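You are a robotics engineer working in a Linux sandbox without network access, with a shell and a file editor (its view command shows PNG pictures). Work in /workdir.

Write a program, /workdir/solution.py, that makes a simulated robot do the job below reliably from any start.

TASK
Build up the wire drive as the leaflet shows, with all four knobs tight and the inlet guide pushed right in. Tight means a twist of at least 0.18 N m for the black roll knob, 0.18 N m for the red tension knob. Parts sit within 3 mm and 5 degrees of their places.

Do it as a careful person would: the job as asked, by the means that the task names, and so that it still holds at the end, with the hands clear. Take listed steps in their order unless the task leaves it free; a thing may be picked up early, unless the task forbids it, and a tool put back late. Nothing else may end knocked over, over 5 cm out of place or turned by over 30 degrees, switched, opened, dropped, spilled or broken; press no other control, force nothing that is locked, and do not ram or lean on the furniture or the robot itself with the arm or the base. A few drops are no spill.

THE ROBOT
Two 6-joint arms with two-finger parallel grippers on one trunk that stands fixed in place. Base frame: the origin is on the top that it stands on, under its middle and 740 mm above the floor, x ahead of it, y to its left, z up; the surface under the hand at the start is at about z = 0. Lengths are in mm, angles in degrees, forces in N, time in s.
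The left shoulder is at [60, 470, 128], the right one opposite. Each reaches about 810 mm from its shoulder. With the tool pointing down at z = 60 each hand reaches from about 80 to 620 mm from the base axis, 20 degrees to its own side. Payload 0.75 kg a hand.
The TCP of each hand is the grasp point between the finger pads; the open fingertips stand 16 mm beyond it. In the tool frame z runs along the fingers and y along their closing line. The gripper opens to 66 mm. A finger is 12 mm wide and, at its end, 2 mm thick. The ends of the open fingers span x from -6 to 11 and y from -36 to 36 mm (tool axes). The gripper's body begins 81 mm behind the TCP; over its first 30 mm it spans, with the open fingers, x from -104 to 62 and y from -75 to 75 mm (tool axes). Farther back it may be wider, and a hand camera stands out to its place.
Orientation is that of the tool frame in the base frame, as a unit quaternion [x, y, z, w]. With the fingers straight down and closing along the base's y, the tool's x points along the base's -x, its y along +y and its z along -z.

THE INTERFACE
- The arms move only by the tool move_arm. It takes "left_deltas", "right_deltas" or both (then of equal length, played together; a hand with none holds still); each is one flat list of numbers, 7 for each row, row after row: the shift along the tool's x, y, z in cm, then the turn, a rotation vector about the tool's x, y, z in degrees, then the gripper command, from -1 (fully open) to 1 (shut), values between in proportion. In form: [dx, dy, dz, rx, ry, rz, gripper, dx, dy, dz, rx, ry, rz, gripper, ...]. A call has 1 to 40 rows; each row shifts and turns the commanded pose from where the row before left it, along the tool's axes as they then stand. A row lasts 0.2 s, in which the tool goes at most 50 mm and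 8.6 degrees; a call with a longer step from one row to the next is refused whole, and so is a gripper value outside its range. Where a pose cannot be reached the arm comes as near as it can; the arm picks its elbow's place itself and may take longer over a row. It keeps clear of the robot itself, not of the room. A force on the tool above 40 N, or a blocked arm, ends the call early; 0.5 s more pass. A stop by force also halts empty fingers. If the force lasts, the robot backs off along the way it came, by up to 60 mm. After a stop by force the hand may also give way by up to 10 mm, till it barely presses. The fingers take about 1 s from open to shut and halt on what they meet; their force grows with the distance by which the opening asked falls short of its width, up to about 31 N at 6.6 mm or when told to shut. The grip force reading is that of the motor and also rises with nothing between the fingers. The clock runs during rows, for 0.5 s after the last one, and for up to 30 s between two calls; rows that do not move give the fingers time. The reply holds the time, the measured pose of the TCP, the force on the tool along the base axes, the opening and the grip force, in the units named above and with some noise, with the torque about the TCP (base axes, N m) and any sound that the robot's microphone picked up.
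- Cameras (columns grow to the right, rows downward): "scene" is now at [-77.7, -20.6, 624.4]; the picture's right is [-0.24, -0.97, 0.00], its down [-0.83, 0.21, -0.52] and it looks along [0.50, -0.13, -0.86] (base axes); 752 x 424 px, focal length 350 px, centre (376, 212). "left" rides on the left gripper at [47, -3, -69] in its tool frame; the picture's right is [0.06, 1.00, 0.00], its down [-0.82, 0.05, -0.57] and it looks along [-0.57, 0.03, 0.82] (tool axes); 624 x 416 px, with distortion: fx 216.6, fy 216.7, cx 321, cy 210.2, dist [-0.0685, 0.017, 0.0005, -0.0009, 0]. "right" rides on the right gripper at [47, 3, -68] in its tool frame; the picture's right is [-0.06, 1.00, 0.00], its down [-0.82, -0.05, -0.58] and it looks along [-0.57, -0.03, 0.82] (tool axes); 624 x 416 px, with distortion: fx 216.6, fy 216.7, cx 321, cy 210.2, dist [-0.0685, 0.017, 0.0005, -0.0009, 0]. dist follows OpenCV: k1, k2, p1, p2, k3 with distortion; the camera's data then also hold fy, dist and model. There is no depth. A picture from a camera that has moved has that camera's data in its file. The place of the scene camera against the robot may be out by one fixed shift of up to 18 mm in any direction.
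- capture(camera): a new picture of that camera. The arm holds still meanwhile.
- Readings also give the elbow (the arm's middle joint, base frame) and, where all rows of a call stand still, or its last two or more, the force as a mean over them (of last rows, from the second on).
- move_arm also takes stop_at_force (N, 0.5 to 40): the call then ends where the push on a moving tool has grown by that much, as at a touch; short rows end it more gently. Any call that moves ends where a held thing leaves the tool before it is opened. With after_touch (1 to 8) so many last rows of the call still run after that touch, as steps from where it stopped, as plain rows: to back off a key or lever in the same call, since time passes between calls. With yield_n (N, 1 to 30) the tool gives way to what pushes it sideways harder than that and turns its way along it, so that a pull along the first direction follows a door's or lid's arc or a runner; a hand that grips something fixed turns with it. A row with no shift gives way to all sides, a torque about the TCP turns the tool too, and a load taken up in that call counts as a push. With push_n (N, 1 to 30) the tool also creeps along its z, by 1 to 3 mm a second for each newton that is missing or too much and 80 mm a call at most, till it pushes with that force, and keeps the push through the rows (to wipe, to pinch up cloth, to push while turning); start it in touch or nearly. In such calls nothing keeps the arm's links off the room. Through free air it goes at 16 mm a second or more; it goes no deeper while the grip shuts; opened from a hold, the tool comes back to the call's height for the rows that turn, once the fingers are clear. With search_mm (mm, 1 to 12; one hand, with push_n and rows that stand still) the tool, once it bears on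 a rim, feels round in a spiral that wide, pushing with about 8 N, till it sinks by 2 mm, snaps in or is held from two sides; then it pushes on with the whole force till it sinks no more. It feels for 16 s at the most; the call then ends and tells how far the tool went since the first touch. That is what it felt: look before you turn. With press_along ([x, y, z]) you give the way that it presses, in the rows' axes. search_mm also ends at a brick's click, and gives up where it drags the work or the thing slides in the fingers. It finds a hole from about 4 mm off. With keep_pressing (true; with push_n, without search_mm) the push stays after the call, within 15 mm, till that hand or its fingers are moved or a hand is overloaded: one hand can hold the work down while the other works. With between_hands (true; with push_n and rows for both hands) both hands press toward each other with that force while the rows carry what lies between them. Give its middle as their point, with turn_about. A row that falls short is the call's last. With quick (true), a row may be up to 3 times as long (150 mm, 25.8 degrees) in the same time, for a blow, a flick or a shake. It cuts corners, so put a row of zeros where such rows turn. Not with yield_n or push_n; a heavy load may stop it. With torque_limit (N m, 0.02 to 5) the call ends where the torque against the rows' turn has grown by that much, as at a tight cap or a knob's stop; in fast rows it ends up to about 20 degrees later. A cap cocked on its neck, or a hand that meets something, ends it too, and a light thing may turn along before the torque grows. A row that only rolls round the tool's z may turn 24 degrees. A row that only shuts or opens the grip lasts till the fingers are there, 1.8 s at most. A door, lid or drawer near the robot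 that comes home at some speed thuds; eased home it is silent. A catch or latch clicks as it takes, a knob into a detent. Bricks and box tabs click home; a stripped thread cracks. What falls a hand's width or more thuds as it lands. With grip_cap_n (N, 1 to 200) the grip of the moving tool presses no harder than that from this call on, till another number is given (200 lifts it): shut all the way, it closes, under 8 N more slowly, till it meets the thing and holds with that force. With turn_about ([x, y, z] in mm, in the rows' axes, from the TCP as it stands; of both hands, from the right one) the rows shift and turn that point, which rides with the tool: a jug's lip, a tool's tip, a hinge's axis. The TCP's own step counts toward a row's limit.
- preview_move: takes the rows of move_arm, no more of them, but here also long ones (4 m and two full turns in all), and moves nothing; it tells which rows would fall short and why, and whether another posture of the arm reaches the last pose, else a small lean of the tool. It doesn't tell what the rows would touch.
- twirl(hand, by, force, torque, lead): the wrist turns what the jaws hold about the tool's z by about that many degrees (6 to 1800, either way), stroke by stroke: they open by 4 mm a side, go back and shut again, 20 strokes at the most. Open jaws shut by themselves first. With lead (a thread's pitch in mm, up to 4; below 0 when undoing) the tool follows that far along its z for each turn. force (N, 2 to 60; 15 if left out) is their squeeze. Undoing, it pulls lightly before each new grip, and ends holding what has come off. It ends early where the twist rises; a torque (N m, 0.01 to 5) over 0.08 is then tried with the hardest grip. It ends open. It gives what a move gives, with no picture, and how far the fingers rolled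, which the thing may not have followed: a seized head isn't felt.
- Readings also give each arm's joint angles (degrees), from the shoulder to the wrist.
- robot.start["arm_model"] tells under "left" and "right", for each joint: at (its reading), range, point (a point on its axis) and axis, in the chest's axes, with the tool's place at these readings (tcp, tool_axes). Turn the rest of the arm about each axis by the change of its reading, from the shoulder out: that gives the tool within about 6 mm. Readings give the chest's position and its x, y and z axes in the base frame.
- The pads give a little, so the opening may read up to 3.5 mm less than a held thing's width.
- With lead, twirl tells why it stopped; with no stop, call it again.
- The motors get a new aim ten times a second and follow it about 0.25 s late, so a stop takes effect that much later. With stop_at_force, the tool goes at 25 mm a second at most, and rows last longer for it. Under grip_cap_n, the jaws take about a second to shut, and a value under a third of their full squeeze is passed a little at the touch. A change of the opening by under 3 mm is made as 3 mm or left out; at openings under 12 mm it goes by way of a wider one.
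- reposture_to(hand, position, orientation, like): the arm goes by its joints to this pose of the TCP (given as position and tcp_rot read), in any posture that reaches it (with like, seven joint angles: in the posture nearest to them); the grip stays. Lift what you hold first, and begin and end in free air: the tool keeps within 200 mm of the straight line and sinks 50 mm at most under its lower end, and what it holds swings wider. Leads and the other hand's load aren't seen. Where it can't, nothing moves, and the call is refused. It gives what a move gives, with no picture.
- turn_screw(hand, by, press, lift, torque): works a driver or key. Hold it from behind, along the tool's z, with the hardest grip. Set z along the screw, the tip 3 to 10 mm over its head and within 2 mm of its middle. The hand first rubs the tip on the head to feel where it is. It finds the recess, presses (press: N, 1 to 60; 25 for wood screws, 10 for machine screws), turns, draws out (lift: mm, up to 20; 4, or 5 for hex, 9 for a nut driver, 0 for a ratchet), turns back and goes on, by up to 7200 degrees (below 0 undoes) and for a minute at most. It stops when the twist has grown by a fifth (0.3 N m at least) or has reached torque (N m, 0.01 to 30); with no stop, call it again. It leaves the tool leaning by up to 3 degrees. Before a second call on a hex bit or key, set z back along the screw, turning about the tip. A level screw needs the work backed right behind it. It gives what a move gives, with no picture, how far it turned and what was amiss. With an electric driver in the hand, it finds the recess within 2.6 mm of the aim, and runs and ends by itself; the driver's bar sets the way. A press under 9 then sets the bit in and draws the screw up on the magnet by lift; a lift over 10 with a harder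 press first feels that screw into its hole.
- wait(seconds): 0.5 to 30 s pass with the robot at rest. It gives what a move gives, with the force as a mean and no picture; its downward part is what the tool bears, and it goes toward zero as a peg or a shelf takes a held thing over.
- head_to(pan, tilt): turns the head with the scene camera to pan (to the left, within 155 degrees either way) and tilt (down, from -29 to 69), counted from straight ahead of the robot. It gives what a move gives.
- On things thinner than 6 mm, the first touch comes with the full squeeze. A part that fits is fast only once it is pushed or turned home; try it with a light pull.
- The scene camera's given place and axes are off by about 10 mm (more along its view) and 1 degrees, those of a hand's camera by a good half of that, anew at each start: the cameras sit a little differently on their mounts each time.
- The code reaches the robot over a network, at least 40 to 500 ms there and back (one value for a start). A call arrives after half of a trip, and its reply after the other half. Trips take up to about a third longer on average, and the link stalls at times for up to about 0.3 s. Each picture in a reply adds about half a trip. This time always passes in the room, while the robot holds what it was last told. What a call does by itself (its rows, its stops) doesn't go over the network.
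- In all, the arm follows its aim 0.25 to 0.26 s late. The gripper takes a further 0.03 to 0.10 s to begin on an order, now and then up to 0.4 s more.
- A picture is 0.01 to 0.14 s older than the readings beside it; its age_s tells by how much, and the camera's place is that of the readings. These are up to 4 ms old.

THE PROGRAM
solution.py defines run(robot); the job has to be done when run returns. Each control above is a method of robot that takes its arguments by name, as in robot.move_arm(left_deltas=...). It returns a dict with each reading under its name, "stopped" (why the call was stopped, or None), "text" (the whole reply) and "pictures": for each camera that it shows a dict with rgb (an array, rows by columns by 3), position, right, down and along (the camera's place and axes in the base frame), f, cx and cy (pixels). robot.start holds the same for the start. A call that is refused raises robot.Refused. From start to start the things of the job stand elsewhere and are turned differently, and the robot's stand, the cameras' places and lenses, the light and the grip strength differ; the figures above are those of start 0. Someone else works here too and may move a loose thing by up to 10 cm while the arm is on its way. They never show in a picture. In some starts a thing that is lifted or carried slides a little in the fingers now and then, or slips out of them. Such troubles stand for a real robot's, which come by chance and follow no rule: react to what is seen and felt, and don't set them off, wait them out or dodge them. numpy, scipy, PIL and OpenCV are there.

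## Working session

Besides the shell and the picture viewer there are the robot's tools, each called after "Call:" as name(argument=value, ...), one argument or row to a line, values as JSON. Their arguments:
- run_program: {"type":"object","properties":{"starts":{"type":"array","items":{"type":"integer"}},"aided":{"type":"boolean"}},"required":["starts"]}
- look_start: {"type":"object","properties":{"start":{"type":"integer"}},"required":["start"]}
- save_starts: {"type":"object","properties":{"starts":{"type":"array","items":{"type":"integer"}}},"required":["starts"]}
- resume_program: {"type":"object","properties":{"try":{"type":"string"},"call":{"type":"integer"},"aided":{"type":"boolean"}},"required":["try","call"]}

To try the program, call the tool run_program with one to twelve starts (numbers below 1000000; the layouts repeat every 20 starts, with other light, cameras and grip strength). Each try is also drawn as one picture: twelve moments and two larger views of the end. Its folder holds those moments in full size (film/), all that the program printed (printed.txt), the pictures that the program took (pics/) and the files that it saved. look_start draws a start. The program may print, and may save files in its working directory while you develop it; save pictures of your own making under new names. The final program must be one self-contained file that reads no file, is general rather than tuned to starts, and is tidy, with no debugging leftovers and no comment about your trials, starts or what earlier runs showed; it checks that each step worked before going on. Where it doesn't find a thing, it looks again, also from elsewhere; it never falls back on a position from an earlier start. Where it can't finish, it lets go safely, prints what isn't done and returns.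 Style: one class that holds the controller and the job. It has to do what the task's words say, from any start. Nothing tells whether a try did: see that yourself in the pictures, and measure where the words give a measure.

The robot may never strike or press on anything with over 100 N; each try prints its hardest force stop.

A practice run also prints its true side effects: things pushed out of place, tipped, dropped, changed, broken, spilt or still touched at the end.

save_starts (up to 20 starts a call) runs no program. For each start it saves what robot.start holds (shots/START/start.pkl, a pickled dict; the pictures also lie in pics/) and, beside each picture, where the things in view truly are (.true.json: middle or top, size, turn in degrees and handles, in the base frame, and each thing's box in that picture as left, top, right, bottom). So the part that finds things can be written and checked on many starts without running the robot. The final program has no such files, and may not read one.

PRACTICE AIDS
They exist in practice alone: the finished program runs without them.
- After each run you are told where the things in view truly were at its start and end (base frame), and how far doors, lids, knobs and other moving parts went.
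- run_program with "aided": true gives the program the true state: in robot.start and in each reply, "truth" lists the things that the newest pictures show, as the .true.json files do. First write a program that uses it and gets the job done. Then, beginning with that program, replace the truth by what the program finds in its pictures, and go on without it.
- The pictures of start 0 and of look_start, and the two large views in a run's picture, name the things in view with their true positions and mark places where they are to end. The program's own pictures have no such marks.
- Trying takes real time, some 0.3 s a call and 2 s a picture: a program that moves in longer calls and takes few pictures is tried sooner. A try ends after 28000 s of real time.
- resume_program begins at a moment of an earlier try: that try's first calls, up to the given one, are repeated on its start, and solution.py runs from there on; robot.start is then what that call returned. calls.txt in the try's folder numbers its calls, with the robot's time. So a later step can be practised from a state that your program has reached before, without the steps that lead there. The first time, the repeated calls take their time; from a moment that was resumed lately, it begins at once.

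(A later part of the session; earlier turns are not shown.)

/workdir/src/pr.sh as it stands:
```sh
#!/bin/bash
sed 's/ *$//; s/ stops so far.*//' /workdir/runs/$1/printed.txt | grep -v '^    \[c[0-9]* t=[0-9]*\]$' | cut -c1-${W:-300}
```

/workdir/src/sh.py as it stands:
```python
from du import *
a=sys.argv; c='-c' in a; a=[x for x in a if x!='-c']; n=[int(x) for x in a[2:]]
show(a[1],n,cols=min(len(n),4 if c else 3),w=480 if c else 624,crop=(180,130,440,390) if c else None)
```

Call:
run_program(
  starts=[2,6,10,14],
)

```text
start 2: the program ran to its end; ended at 4743 s after 2748 calls; force stops 0; side effects: none; picture: runs/016_start2/film.png
truly, at the start (base frame, mm): centre guide middle [213.0, -22.0, 17.0], turned 108.0 degrees; inlet guide middle [214.0, 82.0, 8.0], turned 124.0 degrees; drive gear middle [330.0, 205.0, 12.0], turned -8.0 degrees; blue feed roll middle [431.0, 134.0, 7.0], turned 83.0 degrees; pressure arm middle [223.0, -149.0, 14.0], turned -85.0 degrees; drive gear middle [446.0, 24.0, 12.0], turned -158.0 degrees; blue feed roll middle [155.0, -30.0, 7.0], turned -169.0 degrees; pressure arm middle [431.0, -336.0, 14.0], turned -4.0 degrees; black roll knob middle [341.0, -294.0, 10.0], turned -112.0 degrees; red tension knob middle [336.0, -229.0, 14.0], turned -55.0 degrees; black roll knob middle [295.0, -360.0, 10.0], turned -68.0 degrees; red tension knob middle [171.0, -287.0, 14.0], turned -62.0 degrees; wire drive leaflet middle [625.0, -95.0, 133.0], turned -96.0 degrees
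truly, at the end (base frame, mm): centre guide middle [340.0, -100.0, 67.0], turned 88.0 degrees; inlet guide middle [214.0, 82.0, 8.0], turned 124.0 degrees; drive gear middle [320.0, -140.0, 64.0], turned -20.0 degrees; blue feed roll middle [320.0, -141.0, 69.0], turned 171.0 degrees; pressure arm middle [369.0, -140.0, 64.0], turned -90.0 degrees; drive gear middle [319.0, -60.0, 64.0], turned -165.0 degrees; blue feed roll middle [319.0, -60.0, 69.0], turned 157.0 degrees; pressure arm middle [369.0, -60.0, 64.0], turned -90.0 degrees; black roll knob middle [319.0, -140.0, 85.0], turned 76.0 degrees; red tension knob middle [385.0, -163.0, 96.0], turned 146.0 degrees; black roll knob middle [320.0, -60.0, 85.0], turned 127.0 degrees; red tension knob middle [384.0, -37.0, 86.0], turned 132.0 degrees

start 6: the program ran to its end; ended at 993 s after 481 calls; force stops 0; side effects: none; picture: runs/016_start6/film.png
truly, at the start (base frame, mm): centre guide middle [85.0, 68.0, 17.0], turned 70.0 degrees; inlet guide middle [98.0, 214.0, 8.0], turned 60.0 degrees; drive gear middle [231.0, 155.0, 12.0], turned -24.0 degrees; blue feed roll middle [364.0, -186.0, 7.0], turned 9.0 degrees; pressure arm middle [212.0, -401.0, 14.0], turned -112.0 degrees; drive gear middle [21.0, 114.0, 12.0], turned -134.0 degrees; blue feed roll middle [334.0, 59.0, 7.0], turned 36.0 degrees; pressure arm middle [438.0, -444.0, 14.0], turned 76.0 degrees; black roll knob middle [246.0, -210.0, 10.0], turned 171.0 degrees; red tension knob middle [75.0, -139.0, 14.0], turned -48.0 degrees; black roll knob middle [277.0, -270.0, 10.0], turned -167.0 degrees; red tension knob middle [152.0, -198.0, 14.0], turned -81.0 degrees; wire drive leaflet middle [536.0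, -43.0, 133.0], turned -91.0 degrees
truly, at the end (base frame, mm): centre guide middle [85.0, 68.0, 17.0], turned 70.0 degrees; inlet guide middle [186.0, 220.0, 8.0], turned 45.0 degrees; drive gear middle [231.0, 155.0, 12.0], turned -24.0 degrees; blue feed roll middle [364.0, -186.0, 7.0], turned 9.0 degrees; pressure arm middle [212.0, -401.0, 14.0], turned -112.0 degrees; drive gear middle [323.0, 157.0, 12.0], turned 60.0 degrees; blue feed roll middle [334.0, 59.0, 7.0], turned 36.0 degrees; pressure arm middle [438.0, -444.0, 14.0], turned 76.0 degrees; black roll knob middle [246.0, -210.0, 10.0], turned 171.0 degrees; red tension knob middle [75.0, -139.0, 14.0], turned -48.0 degrees; black roll knob middle [277.0, -270.0, 10.0], turned -167.0 degrees; red tension knob middle [152.0, -198.0, 14.0], turned -81.0 degrees

start 10: the program ran to its end; ended at 1551 s after 795 calls; force stops 0; side effects: none; picture: runs/016_start10/film.png
truly, at the start (base frame, mm): centre guide middle [128.0, 231.0, 17.0], turned 179.0 degrees; inlet guide middle [323.0, 297.0, 8.0], turned 126.0 degrees; drive gear middle [148.0, 69.0, 12.0], turned 154.0 degrees; blue feed roll middle [121.0, 339.0, 7.0], turned 32.0 degrees; pressure arm middle [96.0, -291.0, 14.0], turned 87.0 degrees; drive gear middle [391.0, 357.0, 12.0], turned 135.0 degrees; blue feed roll middle [188.0, 198.0, 7.0], turned 120.0 degrees; pressure arm middle [344.0, -352.0, 14.0], turned 8.0 degrees; black roll knob middle [161.0, -24.0, 10.0], turned -86.0 degrees; red tension knob middle [222.0, -154.0, 14.0], turned -124.0 degrees; black roll knob middle [158.0, -159.0, 10.0], turned -39.0 degrees; red tension knob middle [349.0, -146.0, 14.0], turned 28.0 degrees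; wire drive leaflet middle [596.0, 155.0, 133.0], turned -85.0 degrees
truly, at the end (base frame, mm): centre guide middle [290.0, 50.0, 67.0], turned -91.0 degrees; inlet guide middle [290.0, 143.0, 69.0], turned -108.0 degrees; drive gear middle [270.0, 10.0, 64.0], turned -163.0 degrees; blue feed roll middle [270.0, 9.0, 69.0], turned 167.0 degrees; pressure arm middle [319.0, 10.0, 64.0], turned -91.0 degrees; drive gear middle [270.0, 90.0, 64.0], turned 45.0 degrees; blue feed roll middle [270.0, 90.0, 69.0], turned 48.0 degrees; pressure arm middle [319.0, 89.0, 64.0], turned -89.0 degrees; black roll knob middle [269.0, 90.0, 85.0], turned 154.0 degrees; red tension knob middle [334.0, 113.0, 86.0], turned -64.0 degrees; black roll knob middle [269.0, 10.0, 85.0], turned 159.0 degrees; red tension knob middle [334.0, -13.0, 86.0], turned -134.0 degrees; wire drive leaflet middle [596.0, 155.0, 133.0], turned -85.0 degrees

start 14: the program ran to its end; ended at 1562 s after 812 calls; force stops 0; side effects: none; picture: runs/016_start14/film.png
truly, at the start (base frame, mm): centre guide middle [100.0, 93.0, 17.0], turned -85.0 degrees; inlet guide middle [305.0, 249.0, 8.0], turned 83.0 degrees; drive gear middle [507.0, 308.0, 12.0], turned 154.0 degrees; blue feed roll middle [472.0, 54.0, 7.0], turned -129.0 degrees; pressure arm middle [401.0, -401.0, 14.0], turned -123.0 degrees; drive gear middle [373.0, 146.0, 12.0], turned -37.0 degrees; blue feed roll middle [370.0, 234.0, 7.0], turned 61.0 degrees; pressure arm middle [65.0, -190.0, 14.0], turned -177.0 degrees; black roll knob middle [394.0, -147.0, 10.0], turned 42.0 degrees; red tension knob middle [235.0, -164.0, 14.0], turned 112.0 degrees; black roll knob middle [300.0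, -193.0, 10.0], turned -52.0 degrees; red tension knob middle [170.0, -214.0, 14.0], turned 48.0 degrees; wire drive leaflet middle [620.0, -54.0, 133.0], turned -92.0 degrees
truly, at the end (base frame, mm): centre guide middle [340.0, 0.0, 67.0], turned -90.0 degrees; inlet guide middle [340.0, 93.0, 69.0], turned -167.0 degrees; drive gear middle [320.0, -40.0, 64.0], turned 74.0 degrees; blue feed roll middle [320.0, -40.0, 69.0], turned -125.0 degrees; pressure arm middle [369.0, 40.0, 64.0], turned -91.0 degrees; drive gear middle [320.0, 40.0, 64.0], turned -14.0 degrees; blue feed roll middle [320.0, 40.0, 69.0], turned -33.0 degrees; pressure arm middle [369.0, -40.0, 64.0], turned -89.0 degrees; black roll knob middle [320.0, -40.0, 85.0], turned -126.0 degrees; red tension knob middle [384.0, -63.0, 86.0], turned -56.0 degrees; black roll knob middle [319.0, 40.0, 85.0], turned 150.0 degrees; red tension knob middle [384.0, 63.0, 86.0], turned 6.0 degrees
```

```bash
cd /workdir; for s in 10 14; do echo == $s; src/pr.sh 016_start$s | grep -v "lined\|held .* share\|at grasp\|loose\|stroke\|seated [2-7]" | cut -c1-220; done
```

```text
== 10
  #0 drive 0.77 leaflet 0.80
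   #3 drive left 0.81 innov [ -5.14 -10.68  -1.64  -0.85  -1.68  -1.66] W [284.99  50.41  -0.04  -0.97]
  #10 calibrated left [0.81 0.8  0.84 0.77 0.9  0.91 0.78 0.87]
   #13 drive right 0.79 innov [ 1.6  13.39 -0.87  1.64 -1.    1.04] W [284.14  48.53  -1.17  -0.07]
  #19 calibrated right [0.79 0.87 0.81 0.86 0.9  0.7  0.82]
  #20 survey set() [('pressur', 69.0, -293.0, 0.84), ('pressur', 335.0, -342.0, 0.81), ('inlet g', 318.0, 306.0, 0.85), ('centre ', 120.0, 234.0, 0.85), ('gear', 140.0, 69.0, 0.83), ('feed ro', 114.0, 344.0, 0.77), ('gea
  #20 == STEP centre guide [ 0.  0. 50.] t=126
  #20 plan left centre guide cost 1.4 fit tilt 12 [120.1  234.5   34.89] [284.91  49.52  83.47]
    [c95 t=182] row 2 (left hand): SANK the left: [-1.1, 1.7, -11.8]
  #25 pressed [ 0.38 -0.81  0.74  0.38  0.8   0.43] [0.2, 1.9, 2.6]
  #26 seated 0.2 share 1.00
  #26 == STEP gear [-20.5  40.   52. ] t=188
  #26 plan left gear cost 0.0 fit tilt 0 [395.9 364.5  29. ] [264.5   86.03  79.56]
    [c125 t=227] row 2 (left hand): SANK the left: [0.2, 0.6, -10.8]
  #31 pressed [-0.8   0.07 14.38  0.33  3.45  0.68] [-1.2, 1.9, -1.0]
  #32 worked 5 [-0.55  0.34 10.18  0.98  2.34  0.03] [-1.0, 1.1, 5.7]
  #33 worked 8 [-0.09  0.33  1.22  0.5  -0.41 -0.45] [-4.5, 5.7, 10.2]
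  #34 seated 0.4 share 0.59
  #34 == STEP gear [-20.5 -40.   52. ] t=248
  #34 plan left gear cost 0.5 fit tilt 12 [140.6   69.03  30.39] [264.33   9.53  80.97]
    [c160 t=299] the left: [-0.1, 0.0, -1.1]
  #39 pressed [-0.24  0.3   1.22  0.2  -1.13  0.24] [-0.8, -0.9, 9.6]
  #40 seated 0.0 share 0.60
  #40 == STEP feed roll [-20.5  40.   63. ] t=305
  #40 plan left feed roll cost 0.9 fit tilt 0 [184.9 200.   19. ] [265.38  86.1   80.57]
    [c187 t=359] the left: [0.2, -0.4, -0.9]
  #45 pressed [ 0.95  0.27 -1.47 -0.16 -1.76 -0.51] [-0.2, -4.3, 7.7]
  #46 seated -0.9 share 0.98
  #46 == STEP feed roll [-20.5 -40.   63. ] t=365
  #46 plan left feed roll cost 3.3 fit tilt 15 [119.78 330.46  18.85] [266.26  16.68  80.48]
    [c223 t=414] row 2 (left hand): SANK the left: [-0.2, -0.4, -13.0]
  #51 pressed [ 0.27 -0.12 -1.91 -0.36 -3.28 -0.04] [-1.6, 1.8, -1.3]
  #52 seated -0.8 share 1.00
  #52 == STEP black knob [-20.5  40.   75. ] t=420
  #52 plan left black knob cost 6.2 STAGE tilt 12 [155.6  -23.97  24.89] [219.9  200.    24.89]
  #55 set down [218.36 200.87   4.31  -0.     0.37  -0.03] [0.6, -1.0, 3.0]
  #56 plan left black knob cost 0.0 fit tilt 0 [219.4  200.91  24.64] [264.58  89.34  98.01]
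    [c271 t=516] the left: [0.0, 0.0, -0.5]
  #61 pressed [-0.51  0.21  8.48 -0.18  0.72 -1.03] [2.3, -6.6, 10.4]
  #61 pulled 0.0 [1.4, -6.4, -3.3]
  #67 seated 1.2 share 0.69
    [c323 t=612] row 17 (left hand): the torque grew by the amount asked
  #67   twist 0.18 roll 60
  #67   twist 0.23 roll 64
  #67   twist 0.32 roll 67
  #67   twist 0.34 roll 71
  #67   twist 0.43 roll 74
  #68 seated 0.4 share 0.71
  #68 == STEP black knob [-20.5 -40.   75. ] t=625
  #68 plan right black knob cost 0.5 fit tilt 0 [ 149.5 -162.5   24.5] [264.28   9.22  98.39]
  #69 plan right black knob cost 0.0 fit tilt 0 [ 153.  -232.5   24.5] [264.28   9.22  98.39]
    [c368 t=705] the right: [-0.4, -0.2, -1.2]
  #74 pressed [-0.96 -0.42  8.16  0.46  2.    1.63] [2.0, 3.1, 9.9]
  #74 pulled 0.1 [2.0, 0.6, -2.5]
  #80 seated 1.3 share 0.72
    [c431 t=814] row 19 (right hand): the torque grew by the amount asked
  #80   twist 0.17 roll 68
  #80   twist 0.25 roll 72
  #80   twist 0.33 roll 76
  #80   twist 0.31 roll 79
  #80   twist 0.33 roll 83
  #80   twist 0.26 roll 88
  #80   twist 0.14 roll 93
  #80   twist 0.20 roll 96
  #80   twist 0.29 roll 99
  #80   twist 0.35 roll 103
  #80   twist 0.36 roll 107
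  #80   twist 0.26 roll 112
  #80   twist 0.21 roll 116
  #80   twist 0.31 roll 120
  #81 seated 0.5 share 0.32
black knob: not yet home
  #82 seated 0.7 share 0.68
  #83 seated 0.8 share 0.68
    [c464 t=876] row 2 (right hand): the torque grew by the amount asked
  #83   twist 0.25 roll -158
  #83   twist 0.26 roll -154
  #83   twist 0.25 roll -150
  #83   twist 0.35 roll -146
  #83   twist 0.43 roll -143
  #84 seated 1.0 share 0.57
  #84 == STEP pressure arm [44. 40. 50.] t=888
  #84 plan right pressure arm cost 4.6 fit tilt 15 [ 370.   -337.54   21.35] [328.87  53.46  70.19]
    [c496 t=944] row 2 (right hand): SANK the right: [0.5, 0.2, -6.7]
  #89 pressed [-0.11  0.2  13.65  1.05 -0.3   1.27] [0.3, 0.0, 1.2]
  #90 worked 5 [ 0.01  0.23 13.08  0.9  -0.33  1.25] [1.4, 1.4, 4.5]
  #91 worked 8 [-0.04  0.03 12.12  0.82 -0.27  1.21] [0.3, -1.1, 6.6]
  #92 worked 10 [ 0.11  0.12 11.28  0.7  -0.36  1.2 ] [-1.6, -2.0, 8.6]
  #93 seated 0.9 share 0.82
  #93 == STEP pressure arm [ 44. -40.  50.] t=962
  #93 plan right pressure arm cost 12.3 STAGE tilt 15 [ 104.06 -294.84   30.35] [ 263.92 -220.     30.35]
  #96 set down [ 298.42 -220.76    5.16    0.19    0.62    0.43] [0.6, 0.5, 1.3]
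  #97 plan right pressure arm cost 2.9 fit tilt 0 [ 298.32 -245.5    21.57] [328.6  -15.56  70.39]
    [c561 t=1068] the right: [-0.3, 0.2, -0.7]
  #102 pressed [ 0.55 -0.5   1.13  0.34 -0.63 -0.61] [4.9, 5.6, 7.8]
  #103 seated 0.1 share 0.75
  #103 == STEP red knob [44. 63. 72.] t=1074
  #103 plan left red knob cost 7.3 STAGE tilt 24 [ 215.93 -154.52   26.49] [222.55 202.55  26.49]
  #106 set down [ 219.47  201.96    3.61    0.75    0.43 -135.54] [0.8, -0.4, 2.8]
  #107 plan left red knob cost 0.0 fit tilt 0 [219.85 202.41  25.05] [328.68 112.06  96.4 ]
    [c616 t=1179] row 2 (left hand): SANK the left: [0.7, -1.6, -1.8]
  #112 pressed [-0.07  0.7   7.65  0.37 -0.22 -0.58] [0.6, -1.2, 2.1]
  #112 pulled 0.1 [-1.3, 2.3, -7.5]
  #117 seated 1.8 share 0.71
  #118 seated 1.0 share 0.72
    [c661 t=1271] row 18 (left hand): the torque grew by the amount asked
  #118   twist 0.21 roll 54
  #118   twist 0.31 roll 57
  #118   twist 0.38 roll 61
  #119 seated 0.5 share 0.60
  #119 == STEP red knob [ 44. -63.  72.] t=1280
  #119 plan right red knob cost 0.0 fit tilt 0 [ 343.  -147.5   25.5] [328.42 -13.95  96.44]
    [c691 t=1342] the right: [0.1, 0.1, -1.5]
  #124 pressed [-0.97  0.14  8.81  0.6   1.31 -2.22] [4.6, 4.7, 12.3]
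  #124 pulled 0.1 [0.9, -3.6, -2.2]
  #130 seated 1.9 share 0.77
  #131 seated 0.7 share 0.75
    [c745 t=1448] row 3 (right hand): the torque grew by the amount asked
  #131   twist 0.19 roll -133
  #131   twist 0.27 roll -129
  #131   twist 0.28 roll -125
  #131   twist 0.31 roll -121
  #131   twist 0.38 roll -118
  #132 seated 1.5 share 0.70
  #132 == STEP inlet guide [ 0. 98. 61.] t=1461
  #132 plan left inlet guide cost 1.7 fit tilt 12 [310.6  315.14  20.39] [284.57 158.76  80.35]
    [c784 t=1527] the left: [0.1, -2.3, -0.3]
  #137 pressed [ 0.31  0.47 -0.13  0.74  0.27  0.43] [-1.1, 12.7, 6.4]
  #138 worked 14 [0.39 0.7  0.38 0.5  0.66 0.47] [-4.6, 19.4, -0.5]
  #139 worked 20 [0.61 0.56 0.09 0.81 1.23 0.48] [-7.9, 26.3, 2.6]
  #140 seated 0.9 share 0.91
The drive is built.
END
== 14
  #0 drive 0.74 leaflet 0.78
   #3 drive left 0.75 innov [-32.63  -1.03   4.58  -1.86   2.05  -1.  ] W [350.23  10.31  -0.     2.52]
  #11 calibrated left [0.75 0.74 0.79 0.74 0.81 0.85 0.81 0.75 0.75]
   #14 drive right 0.86 innov [-7.76 -7.25  0.32 -0.14 -0.94 -1.77] W [338.69   1.17  -1.45  -0.4 ]
  #22 calibrated right [0.86 0.84 0.85 0.79 0.88 0.84 0.8  0.75 0.83]
  #23 survey set() [('pressur', 66.0, -211.0, 0.84), ('pressur', 422.0, -407.0, 0.83), ('centre ', 93.0, 87.0, 0.86), ('gear', 368.0, 146.0, 0.75), ('gear', 498.0, 311.0, 0.74), ('black k', 302.0, -194.0, 0.71), ('red kn
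  #23 == STEP centre guide [ 0.  0. 50.] t=140
  #23 plan left centre guide cost 3.9 fit tilt 15 [100.44  88.31  33.35] [345.91   0.62  81.68]
    [c94 t=175] row 2 (left hand): SANK the left: [-0.1, 0.2, -10.9]
  #28 pressed [ 0.04 -0.17 -0.3  -0.21 -0.66  0.21] [-2.9, 4.0, -0.6]
  #29 seated 0.4 share 0.97
  #29 == STEP gear [-20.5  40.   52. ] t=182
  #29 plan left gear cost 0.0 fit tilt 0 [366.3  143.06  29.  ] [317.84  37.55  79.55]
    [c131 t=240] row 2 (left hand): SANK the left: [0.1, -1.2, -1.4]
  #34 pressed [-0.12 -0.22  0.72 -0.27  0.17  0.18] [-0.4, -0.5, -0.3]
  #35 seated 1.7 share 0.64
  #35 == STEP gear [-20.5 -40.   52. ] t=246
  #35 plan left gear cost 0.4 fit tilt 12 [498.4  311.    30.39] [317.36 -38.84  80.81]
    [c157 t=292] row 2 (left hand): SANK the left: [-0.3, 0.3, -0.5]
  #40 pressed [-0.51 -0.78  3.6  -0.39 -0.41 -1.37] [-4.7, 7.8, -2.1]
  #41 worked 5 [ 0.1  -0.02  1.15  0.18 -0.32 -1.41] [-2.2, 4.5, 3.3]
  #42 seated 0.7 share 0.60
  #42 == STEP feed roll [-20.5  40.   63. ] t=303
  #42 plan left feed roll cost 0.9 fit tilt 0 [364.9 235.   19. ] [317.75  37.67  80.4 ]
    [c188 t=355] the left: [0.4, 0.1, -1.4]
  #47 pressed [ 1.78  0.69 -2.48  0.23 -3.   -0.45] [-6.9, 4.9, 6.9]
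  #48 seated -1.1 share 0.76
  #48 == STEP feed roll [-20.5 -40.   63. ] t=362
  #48 plan left feed roll cost 1.1 fit tilt 12 [468.    55.1   20.39] [317.27 -38.77  81.8 ]
    [c213 t=404] the left: [0.3, -0.8, -1.8]
  #53 pressed [ 0.65  0.83 -1.01 -0.05 -0.72 -0.87] [-10.5, 15.3, 10.3]
  #54 seated -1.0 share 0.89
  #54 == STEP black knob [-20.5  40.   75. ] t=410
  #54 plan right black knob cost 1.8 fit tilt 0 [ 301.5 -194.    24.5] [317.7   41.16  97.88]
    [c254 t=488] row 2 (right hand): SANK the right: [1.0, 0.9, -2.1]
  #59 pressed [-1.94  0.36  9.76  0.04  2.38 -3.9 ] [4.8, 8.0, 7.3]
  #59 pulled 0.0 [2.2, 3.2, 4.5]
  #65 seated 1.0 share 0.55
    [c308 t=589] row 19 (right hand): the torque grew by the amount asked
  #65   twist 0.21 roll 67
  #65   twist 0.23 roll 70
  #65   twist 0.30 roll 74
  #65   twist 0.34 roll 77
  #65   twist 0.38 roll 81
  #66 seated 0.5 share 0.54
  #66 == STEP black knob [-20.5 -40.   75. ] t=601
  #66 plan right black knob cost 0.0 fit tilt 0 [ 390.5 -148.    24.5] [316.94 -39.13  98.  ]
    [c338 t=655] the right: [-0.3, -0.3, -1.5]
  #71 pressed [-0.68 -0.12  7.24 -0.59  4.17  0.66] [-1.4, -0.5, 5.4]
  #71 pulled 0.1 [0.3, 2.5, -4.5]
  #77 seated 1.4 share 0.58
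    [c385 t=751] row 20 (right hand): the torque grew by the amount asked
  #77   twist 0.19 roll 87
  #77   twist 0.24 roll 91
  #77   twist 0.22 roll 94
  #77   twist 0.23 roll 98
  #77   twist 0.30 roll 102
  #77   twist 0.35 roll 106
  #77   twist 0.20 roll 111
  #77   twist 0.11 roll 115
  #77   twist 0.16 roll 119
  #77   twist 0.27 roll 122
  #77   twist 0.30 roll 126
  #77   twist 0.52 roll 129
  #78 seated 0.3 share 0.38
black knob: not yet home
  #79 seated 0.8 share 0.47
  #80 seated 1.0 share 0.44
    [c416 t=809] row 2 (right hand): the torque grew by the amount asked
  #80   twist 0.38 roll -158
  #81 seated 1.6 share 0.42
black knob: not yet home
  #82 seated 0.6 share 0.43
  #83 seated 0.4 share 0.46
    [c433 t=829] row 2 (right hand): the torque grew by the amount asked
  #83   twist 0.35 roll -158
  #83   twist 0.48 roll -155
  #84 seated 0.7 share 0.41
black knob: not yet home
  #85 seated 0.8 share 0.50
  #86 seated 0.7 share 0.46
    [c452 t=852] row 2 (right hand): the torque grew by the amount asked
  #86   twist 0.35 roll -157
  #86   twist 0.43 roll -154
  #87 seated 0.6 share 0.41
black knob: not yet home
  #88 seated 1.0 share 0.48
  #89 seated 0.8 share 0.46
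    [c475 t=879] row 2 (right hand): the torque grew by the amount asked
  #89   twist 0.28 roll -158
  #89   twist 0.39 roll -154
  #90 seated 0.9 share 0.45
  #90 == STEP pressure arm [44. 40. 50.] t=886
  #90 plan right pressure arm cost 2.9 fit tilt 12 [ 408.2  -431.73   22.89] [381.88  12.49  71.4 ]
    [c508 t=949] the right: [-0.5, 0.6, -1.3]
  #95 pressed [ 0.39  0.27  0.29  0.25 -0.43 -0.79] [4.0, 0.1, 12.0]
  #96 seated 0.0 share 0.77
  #96 == STEP pressure arm [ 44. -40.  50.] t=955
  #96 plan right pressure arm cost 8.1 STAGE tilt 15 [ 101.99 -208.88   21.35] [191.87 -78.41  21.35]
  #99 set down [ 167.29  -53.15    3.25   -0.48    0.47 -135.45] [0.0, 0.8, 0.7]
  #100 plan right pressure arm cost 2.5 fit tilt 0 [189.38 -76.    20.61] [381.85  -7.98  70.02]
    [c556 t=1042] the right: [-0.3, 0.2, -1.2]
  #105 pressed [-0.36  0.29  0.75 -0.11  0.25 -0.02] [0.1, -5.3, 11.0]
  #106 seated 0.8 share 0.72
  #106 == STEP red knob [44. 63. 72.] t=1048
  #106 plan right red knob cost 5.0 STAGE tilt 0 [ 167.  -213.5   25.5] [220.   -0.   25.5]
red knob: the fingers did not get hold of the part
  #107 SETBACK
  #108 survey set() [('red kno', 164.0, -156.0, 0.69), ('red kno', 235.0, -166.0, 0.67), ('inlet g', 296.0, 251.0, 0.66)]
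  #108 plan right red knob cost 5.0 STAGE tilt 0 [ 164.5 -155.5   25.5] [220.   -0.   25.5]
  #111 set down [220.23   1.65   2.3   -0.02   0.1   59.24] [-0.3, 0.9, 1.7]
  #112 plan left red knob cost 0.0 fit tilt 0 [220.16   1.81  25.31] [382.12  63.63  96.  ]
    [c626 t=1187] the left: [0.5, -1.2, -2.0]
  #117 pressed [ 0.01 -0.14  7.11  0.58 -0.18 -3.67] [-13.6, 11.6, 11.3]
  #117 pulled 0.1 [-11.8, 8.0, -3.6]
  #123 seated 1.0 share 0.72
  #124 seated -0.2 share 0.60
    [c669 t=1279] row 8 (left hand): the torque grew by the amount asked
  #124   twist 0.26 roll -78
  #124   twist 0.31 roll -74
  #124   twist 0.37 roll -70
  #125 seated 0.6 share 0.69
  #125 == STEP red knob [ 44. -63.  72.] t=1288
  #125 plan right red knob cost 0.0 fit tilt 0 [ 231.5 -163.    25.5] [381.57 -62.3   96.17]
    [c704 t=1354] the right: [1.3, 0.8, -2.5]
  #130 pressed [-0.92 -0.    8.19 -0.08  0.84 -0.76] [-1.0, -8.0, 5.5]
  #130 pulled 0.0 [-0.7, -4.6, -2.8]
  #136 seated 1.7 share 0.64
  #137 seated 0.4 share 0.59
    [c768 t=1470] row 10 (right hand): the torque grew by the amount asked
  #137   twist 0.26 roll -59
  #137   twist 0.39 roll -56
  #138 seated -0.2 share 0.59
  #138 == STEP inlet guide [ 0. 98. 61.] t=1478
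  #138 plan left inlet guide cost 0.9 fit tilt 15 [297.91 269.73  18.85] [338.16 117.88  78.42]
    [c801 t=1537] the left: [0.3, -3.6, -0.1]
  #143 pressed [ 0.19 -2.95 -0.88  2.36  2.47  0.47] [-6.1, 13.9, -2.7]
  #144 worked 14 [ 0.25 -3.09 -0.92  2.54  2.44  0.23] [-7.2, 18.4, 2.6]
  #145 worked 20 [ 0.31 -0.25  0.01 -4.51  2.63  0.04] [-13.5, 26.0, 2.9]
  #146 seated 0.3 share 0.78
The drive is built.
END
```

View /workdir/runs/016_start14/film.png

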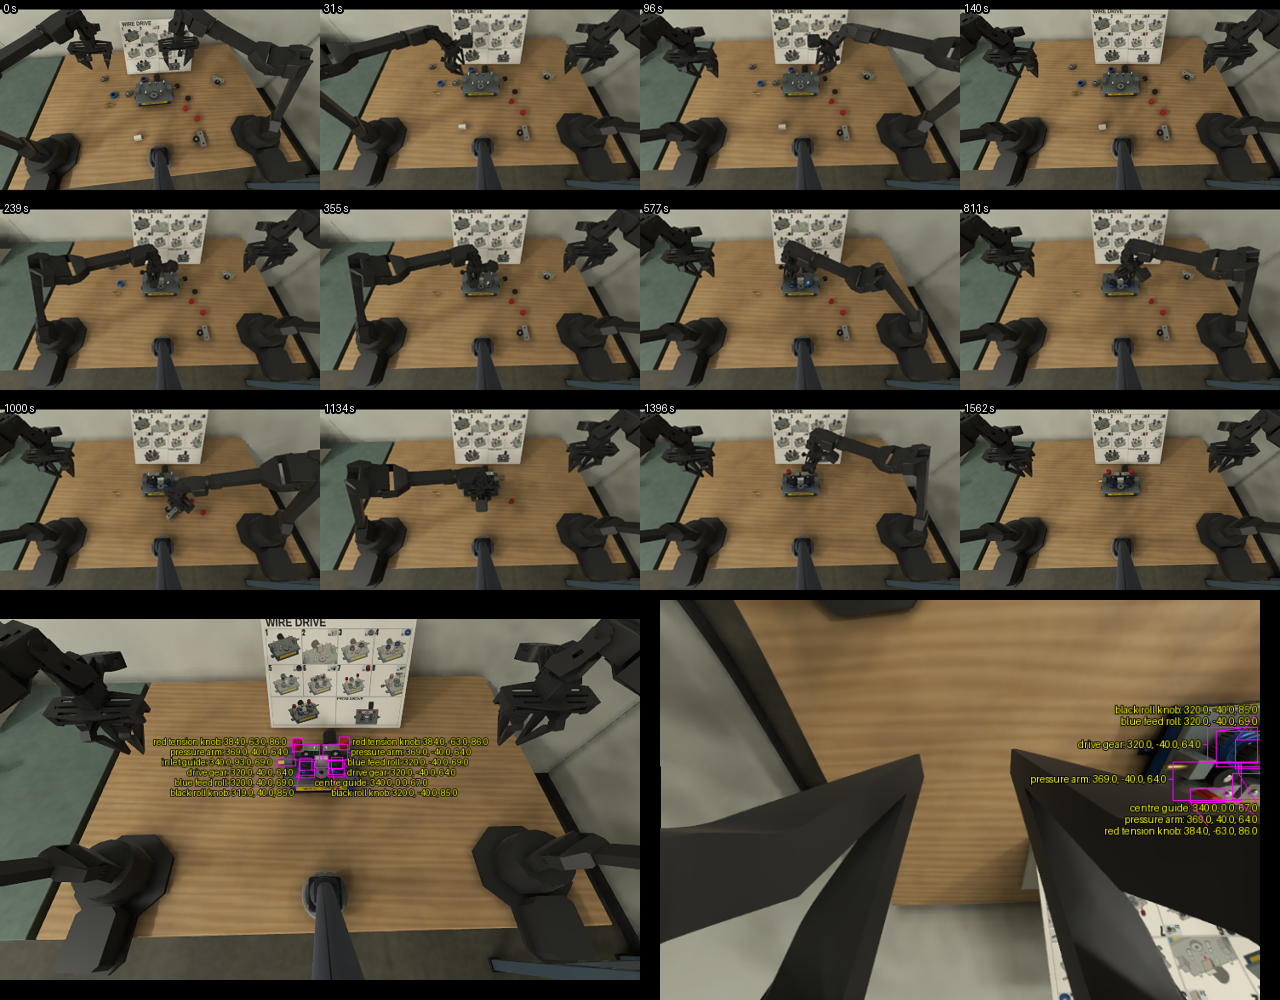

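```bash
cd /workdir; src/pr.sh 016_start6 | cut -c1-330 | head -70; echo; src/pr.sh 016_start2 | awk '/STEP red knob \[ 44. -63/{f=1} f' | cut -c1-200 | head -70
```

```text
  #0 drive 0.74 leaflet 0.82
   #3 drive left 0.72 innov [-15.71 -20.91  -5.55  -0.46  -1.95  -7.04] W [236.22 -47.22  -0.06  -2.26]
   #4 drive left 0.71 innov [ 3.67  0.01 -0.39  0.39 -1.09  0.55] W [238.03 -50.02   0.05   0.94]
  #8 calibrated left [0.72 0.71 0.7  0.7  0.84 0.71]
   #11 drive right 0.79 innov [ 1.19  5.94 -3.55  0.57 -0.27  2.19] W [237.58 -50.01  -0.04   0.57]
   #12 drive right 0.87 innov [ 2.06 -0.86 -0.19 -0.16 -0.08 -0.24] W [239.78 -49.26  -0.22   0.79]
  #18 calibrated right [0.79 0.87 0.89 0.88 0.92 0.85 0.74 0.79]
  #19 survey set() [('pressur', 228.0, -411.0, 0.84), ('pressur', 427.0, -440.0, 0.81), ('centre ', 77.0, 67.0, 0.83), ('gear', 11.0, 113.0, 0.82), ('gear', 225.0, 157.0, 0.76), ('inlet g', 90.0, 217.0, 0.73), ('red kno', 70.0, -143.0, 0.67), ('black k', 244.0, -210.0, 0.67), ('red kno', 149.0, -202
  #19 == STEP centre guide [ 0.  0. 50.] t=135
  #19 plan left gear cost 24.9 STAGE tilt 41 [ 18.98 115.14  30.46] [312.85 155.87  30.46]
  #20 loose gear score 0.64 share 0.78 [ 18.99 114.75  -0.61] 0
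  #20 at grasp [ 0.05  0.11 -0.38 -0.25 -0.05 -0.18]
  #21 held gear share 0.78 [ 0.06  0.01  0.68 -0.05 -0.13  0.08] w 21.4
  #22 held gear share 0.75 [-0.01 -0.06  0.17  0.03  0.04  0.05] w 21.4
  #22 set down [320.46 159.41   2.06  -0.03   0.05  29.43] [-0.3, -0.2, 1.0]
  #23 loose gear score 0.73 share 0.80 [320.12 159.11   0.42] 0
  #23 no plan
  #24 survey set() [('pressur', 228.0, -411.0, 0.84), ('pressur', 427.0, -440.0, 0.81), ('centre ', 77.0, 67.0, 0.82), ('gear', 225.0, 158.0, 0.76), ('gear', 318.0, 162.0, 0.75), ('inlet g', 90.0, 217.0, 0.74), ('red kno', 70.0, -143.0, 0.67), ('black k', 244.0, -210.0, 0.67), ('red kno', 149.0, -20
  #24 no plan
  #25 survey set() [('pressur', 228.0, -411.0, 0.84), ('pressur', 427.0, -440.0, 0.81), ('centre ', 77.0, 67.0, 0.82), ('gear', 225.0, 157.0, 0.76), ('gear', 318.0, 162.0, 0.75), ('inlet g', 90.0, 217.0, 0.74), ('red kno', 70.0, -143.0, 0.67), ('black k', 244.0, -210.0, 0.66), ('red kno', 149.0, -20
  #26 survey left 400 330 set() 12
  #27 survey left 430 120 set() 12
  #28 survey left 220 60 set() 12
  #29 survey left 130 200 set() 13
  #30 survey right 400 330 set() 13
  #31 survey right 430 120 set() 14
  #32 survey right 220 60 set() 15
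  #33 survey right 130 200 {'red knob'} 16
  #33 plan right centre guide cost 2.9 fit tilt 12 [123.6  -49.54  34.89] [237.05 -49.61  84.21]
  #34 loose centre guide score 0.07 share 0.00 [121.5 -43.5  -0. ] 166
  #34 plan right centre guide cost 14.7 STAGE tilt 40 [   7.37 -150.47   30.67] [ 213.21 -260.     30.67]
  #35 loose centre guide score 0.02 share 0.00 [ -11.5 -141.5   -0. ] 167
  #35 plan left centre guide cost 2.2 fit tilt 0 [194.37 223.09  33.5 ] [233.55 -49.61  82.82]
  #36 loose centre guide score 0.04 share 0.00 [185.  229.5   0. ] 3
  #36 plan right red knob cost 21.0 STAGE tilt 24 [  75.62 -142.3    26.49] [ 336.39 -260.     26.49]
  #37 loose red knob score 0.25 share 0.84 [  73.52 -139.98   -0.19] 0
  #38 survey set() [('pressur', 228.0, -411.0, 0.84), ('pressur', 427.0, -440.0, 0.81), ('centre ', 77.0, 67.0, 0.82), ('feed ro', 330.0, 58.0, 0.78), ('gear', 225.0, 157.0, 0.76), ('gear', 318.0, 162.0, 0.75), ('inlet g', 90.0, 217.0, 0.74), ('red kno', 70.0, -143.0, 0.68), ('black k', 244.0, -210.
centre guide: no part can be found and reached
  #38 SETBACK
  #38 no plan
  #39 survey set() [('pressur', 228.0, -411.0, 0.84), ('pressur', 427.0, -440.0, 0.81), ('centre ', 77.0, 67.0, 0.82), ('feed ro', 330.0, 58.0, 0.78), ('gear', 225.0, 157.0, 0.76), ('gear', 318.0, 162.0, 0.75), ('inlet g', 90.0, 217.0, 0.73), ('red kno', 70.0, -143.0, 0.67), ('black k', 244.0, -210.
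  #39 no plan
  #40 survey set() [('pressur', 228.0, -411.0, 0.84), ('pressur', 427.0, -440.0, 0.81), ('centre ', 77.0, 67.0, 0.82), ('feed ro', 330.0, 58.0, 0.78), ('gear', 225.0, 157.0, 0.76), ('gear', 318.0, 162.0, 0.75), ('inlet g', 90.0, 217.0, 0.74), ('red kno', 70.0, -143.0, 0.67), ('black k', 244.0, -210.
  #41 survey left 400 330 set() 12
  #42 survey left 430 120 set() 12
  #43 survey left 220 60 set() 12
  #44 survey left 130 200 set() 13
  #45 survey right 400 330 set() 13
  #46 survey right 430 120 set() 14
  #47 survey right 220 60 set() 16
  #48 survey right 130 200 {'red knob'} 15
  #48 plan left centre guide cost 2.2 fit tilt 0 [194.35 222.41  33.5 ] [233.55 -49.61  82.82]
  #49 loose centre guide score 0.03 share 0.00 [185. 229.   0.] 170
  #50 survey set() [('pressur', 228.0, -411.0, 0.84), ('pressur', 427.0, -440.0, 0.81), ('centre ', 77.0, 67.0, 0.82), ('feed ro', 330.0, 59.0, 0.78), ('gear', 225.0, 157.0, 0.76), ('gear', 318.0, 162.0, 0.75), ('inlet g', 90.0, 217.0, 0.74), ('red kno', 70.0, -143.0, 0.67), ('black k', 244.0, -210.
centre guide: no part can be found and reached
  #50 SETBACK
  #50 no plan
  #51 survey set() [('pressur', 228.0, -411.0, 0.84), ('pressur', 427.0, -440.0, 0.81), ('centre ', 77.0, 67.0, 0.82), ('feed ro', 330.0, 59.0, 0.78), ('gear', 225.0, 157.0, 0.76), ('gear', 318.0, 162.0, 0.75), ('inlet g', 90.0, 217.0, 0.74), ('red kno', 70.0, -143.0, 0.67), ('black k', 244.0, -210.
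  #51 no plan
  #52 survey set() [('pressur', 228.0, -411.0, 0.84), ('pressur', 427.0, -440.0, 0.81), ('centre ', 77.0, 67.0, 0.82), ('feed ro', 330.0, 59.0, 0.78), ('gear', 225.0, 157.0, 0.76), ('gear', 318.0, 162.0, 0.75), ('inlet g', 90.0, 217.0, 0.75), ('red kno', 70.0, -143.0, 0.67), ('black k', 244.0, -210.
  #53 survey left 400 330 set() 12
  #54 survey left 430 120 set() 12
  #55 survey left 220 60 set() 12
  #56 survey left 130 200 set() 13
  #57 survey right 400 330 set() 13
  #58 survey right 430 120 set() 14
  #59 survey right 220 60 set() 15
  #60 survey right 130 200 {'red knob'} 16
  #60 plan left centre guide cost 2.1 fit tilt 0 [194.87 227.09  33.5 ] [233.55 -49.61  82.82]
  #61 loose centre guide score 0.06 share 0.00 [185.5 233.5   0. ] -17

  #118 == STEP red knob [ 44. -63.  72.] t=1172
  #118 plan right red knob cost 1.8 fit tilt 0 [ 335.5 -228.5   25.5] [ 382.25 -162.8    95.82]
  #119 loose red knob score 0.56 share 0.58 [ 334.69 -229.71    0.22] 0
  #119 at grasp [-0.05  0.15 -0.34  0.29  0.06  0.13]
  #120 held red knob share 0.50 [ 0.53 -0.03  0.69  0.02  0.16  0.01] w 25.5
  #121 held red knob share 0.38 [ 0.86 -0.17  4.54  0.06 14.07 -0.01] w 25.0
red knob: it does not show how the part sits in the fingers
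  #121 SETBACK
  #122 held red knob share 0.34 [-1.15 -0.17  4.72  0.    7.   -0.  ] w 25.0
  #122 set down [ 399.12 -239.16    5.58    0.15   -0.09   75.06] [1.1, -0.2, 6.0]
  #123 loose red knob score 0.55 share 0.49 [ 401.3  -232.51    0.23] 0
  #124 seated -0.5 share 0.18
  #124 plan right red knob cost 1.6 fit tilt 0 [ 401.3  -232.51   25.73] [ 382.23 -162.81   95.82]
  #125 loose red knob score 0.54 share 0.38 [ 400.42 -231.83   -0.05] 0
  #125 at grasp [ 0.01  0.3   0.08 -0.13  0.08 -0.14]
  #126 held red knob share 0.59 [-0.42  0.31  1.24 -0.01 -0.05  0.06] w 25.1
  #127 held red knob share 0.61 [ 0.65 -0.04 -0.6   0.14  0.1  -0.01] w 25.1
  #128 held red knob share 0.62 [ 0.18  0.14 -0.42  0.02  0.14  0.03] w 25.1
  #128 lined [-0.8  -0.55 12.78 -0.21  0.13  0.05] 1.0
  #128 lined [-1.31 -0.21 12.43 -0.19  0.37 -0.18] 1.3
  #128 lined [-2.08 -1.27 12.45 -0.17  0.47  0.29] 2.4
  #128 lined [ 0.51 -0.36 12.62 -0.1   0.11  0.51] 0.6
    [c692 t=1296] the right: [1.9, 2.3, -0.5]
  #129 held red knob share 0.62 [-0.17 -0.03 -0.43  0.08  0.03 -0.01] w 25.1
  #129 pressed [-2.28 -1.82 12.47 -0.06  0.27 -0.19] [-0.9, -0.7, 11.4]
  #129 pulled 0.1 [-3.2, -3.5, -0.2]
  #130 seated 2.8 share 0.30
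red knob: the part is not on its seat
  #130 SETBACK
  #131 seated 7.5 share 0.31
  #132 survey {'red knob'} [('inlet g', 201.0, 85.0, 0.84)]
  #133 survey left 400 330 {'red knob'} 1
  #134 survey left 430 120 {'red knob'} 1
  #135 survey left 220 60 {'red knob'} 1
  #136 survey left 130 200 {'red knob'} 1
  #137 survey right 400 330 {'red knob'} 1
  #138 survey right 430 120 {'red knob'} 1
  #139 survey right 220 60 set() 2
  #139 plan right red knob cost 1.3 fit tilt 0 [ 491.  -161.5   25.5] [ 382.2  -162.85   95.78]
  #140 loose red knob score 0.00 share 0.10 [ 484.87 -155.95   -0.03] 0
  #141 survey {'red knob'} [('inlet g', 201.0, 85.0, 0.84)]
  #142 survey left 400 330 {'red knob'} 1
  #143 survey left 430 120 {'red knob'} 1
  #144 survey left 220 60 {'red knob'} 1
  #145 survey left 130 200 {'red knob'} 1
  #146 survey right 400 330 {'red knob'} 1
  #147 survey right 430 120 {'red knob'} 1
  #148 survey right 220 60 set() 2
  #148 plan right red knob cost 1.4 fit tilt 0 [ 480.  -161.    25.5] [ 382.2  -162.85   95.78]
  #149 loose red knob score 0.04 share 0.05 [ 473.92 -155.11    0.01] 0
  #150 survey {'red knob'} [('inlet g', 201.0, 85.0, 0.84)]
  #151 survey left 400 330 {'red knob'} 1
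  #152 survey left 430 120 {'red knob'} 1
  #153 survey left 220 60 {'red knob'} 1
  #154 survey left 130 200 {'red knob'} 1
  #155 survey right 400 330 {'red knob'} 1
  #156 survey right 430 120 {'red knob'} 1
  #157 survey right 220 60 set() 2
  #157 plan right red knob cost 1.4 fit tilt 0 [ 485.  -161.5   25.5] [ 382.2  -162.85   95.78]
  #158 loose red knob score 0.02 share 0.10 [ 479.23 -154.8     0.06] 0
  #159 survey {'red knob'} [('inlet g', 201.0, 85.0, 0.84)]
  #160 survey left 400 330 {'red knob'} 1
  #161 survey left 430 120 {'red knob'} 1
  #162 survey left 220 60 {'red knob'} 1
  #163 survey left 130 200 {'red knob'} 1
  #164 survey right 400 330 {'red knob'} 1
  #165 survey right 430 120 {'red knob'} 1
  #166 survey right 220 60 set() 2
  #166 plan right red knob cost 1.3 fit tilt 0 [ 482.5 -160.    25.5] [ 382.2  -162.85   95.78]
  #167 loose red knob score 0.05 share 0.10 [ 476.96 -154.15    0.06] 0
```

```bash
cd /workdir/src; python sh.py 016_start2 119 120 121 122 123 125 126 128 129 130 131 132 -c; cp ../v/a.png ../v/b.png; python sh.py 016_start6 29 31 32 33 36 37
```

```text
(no output)
```

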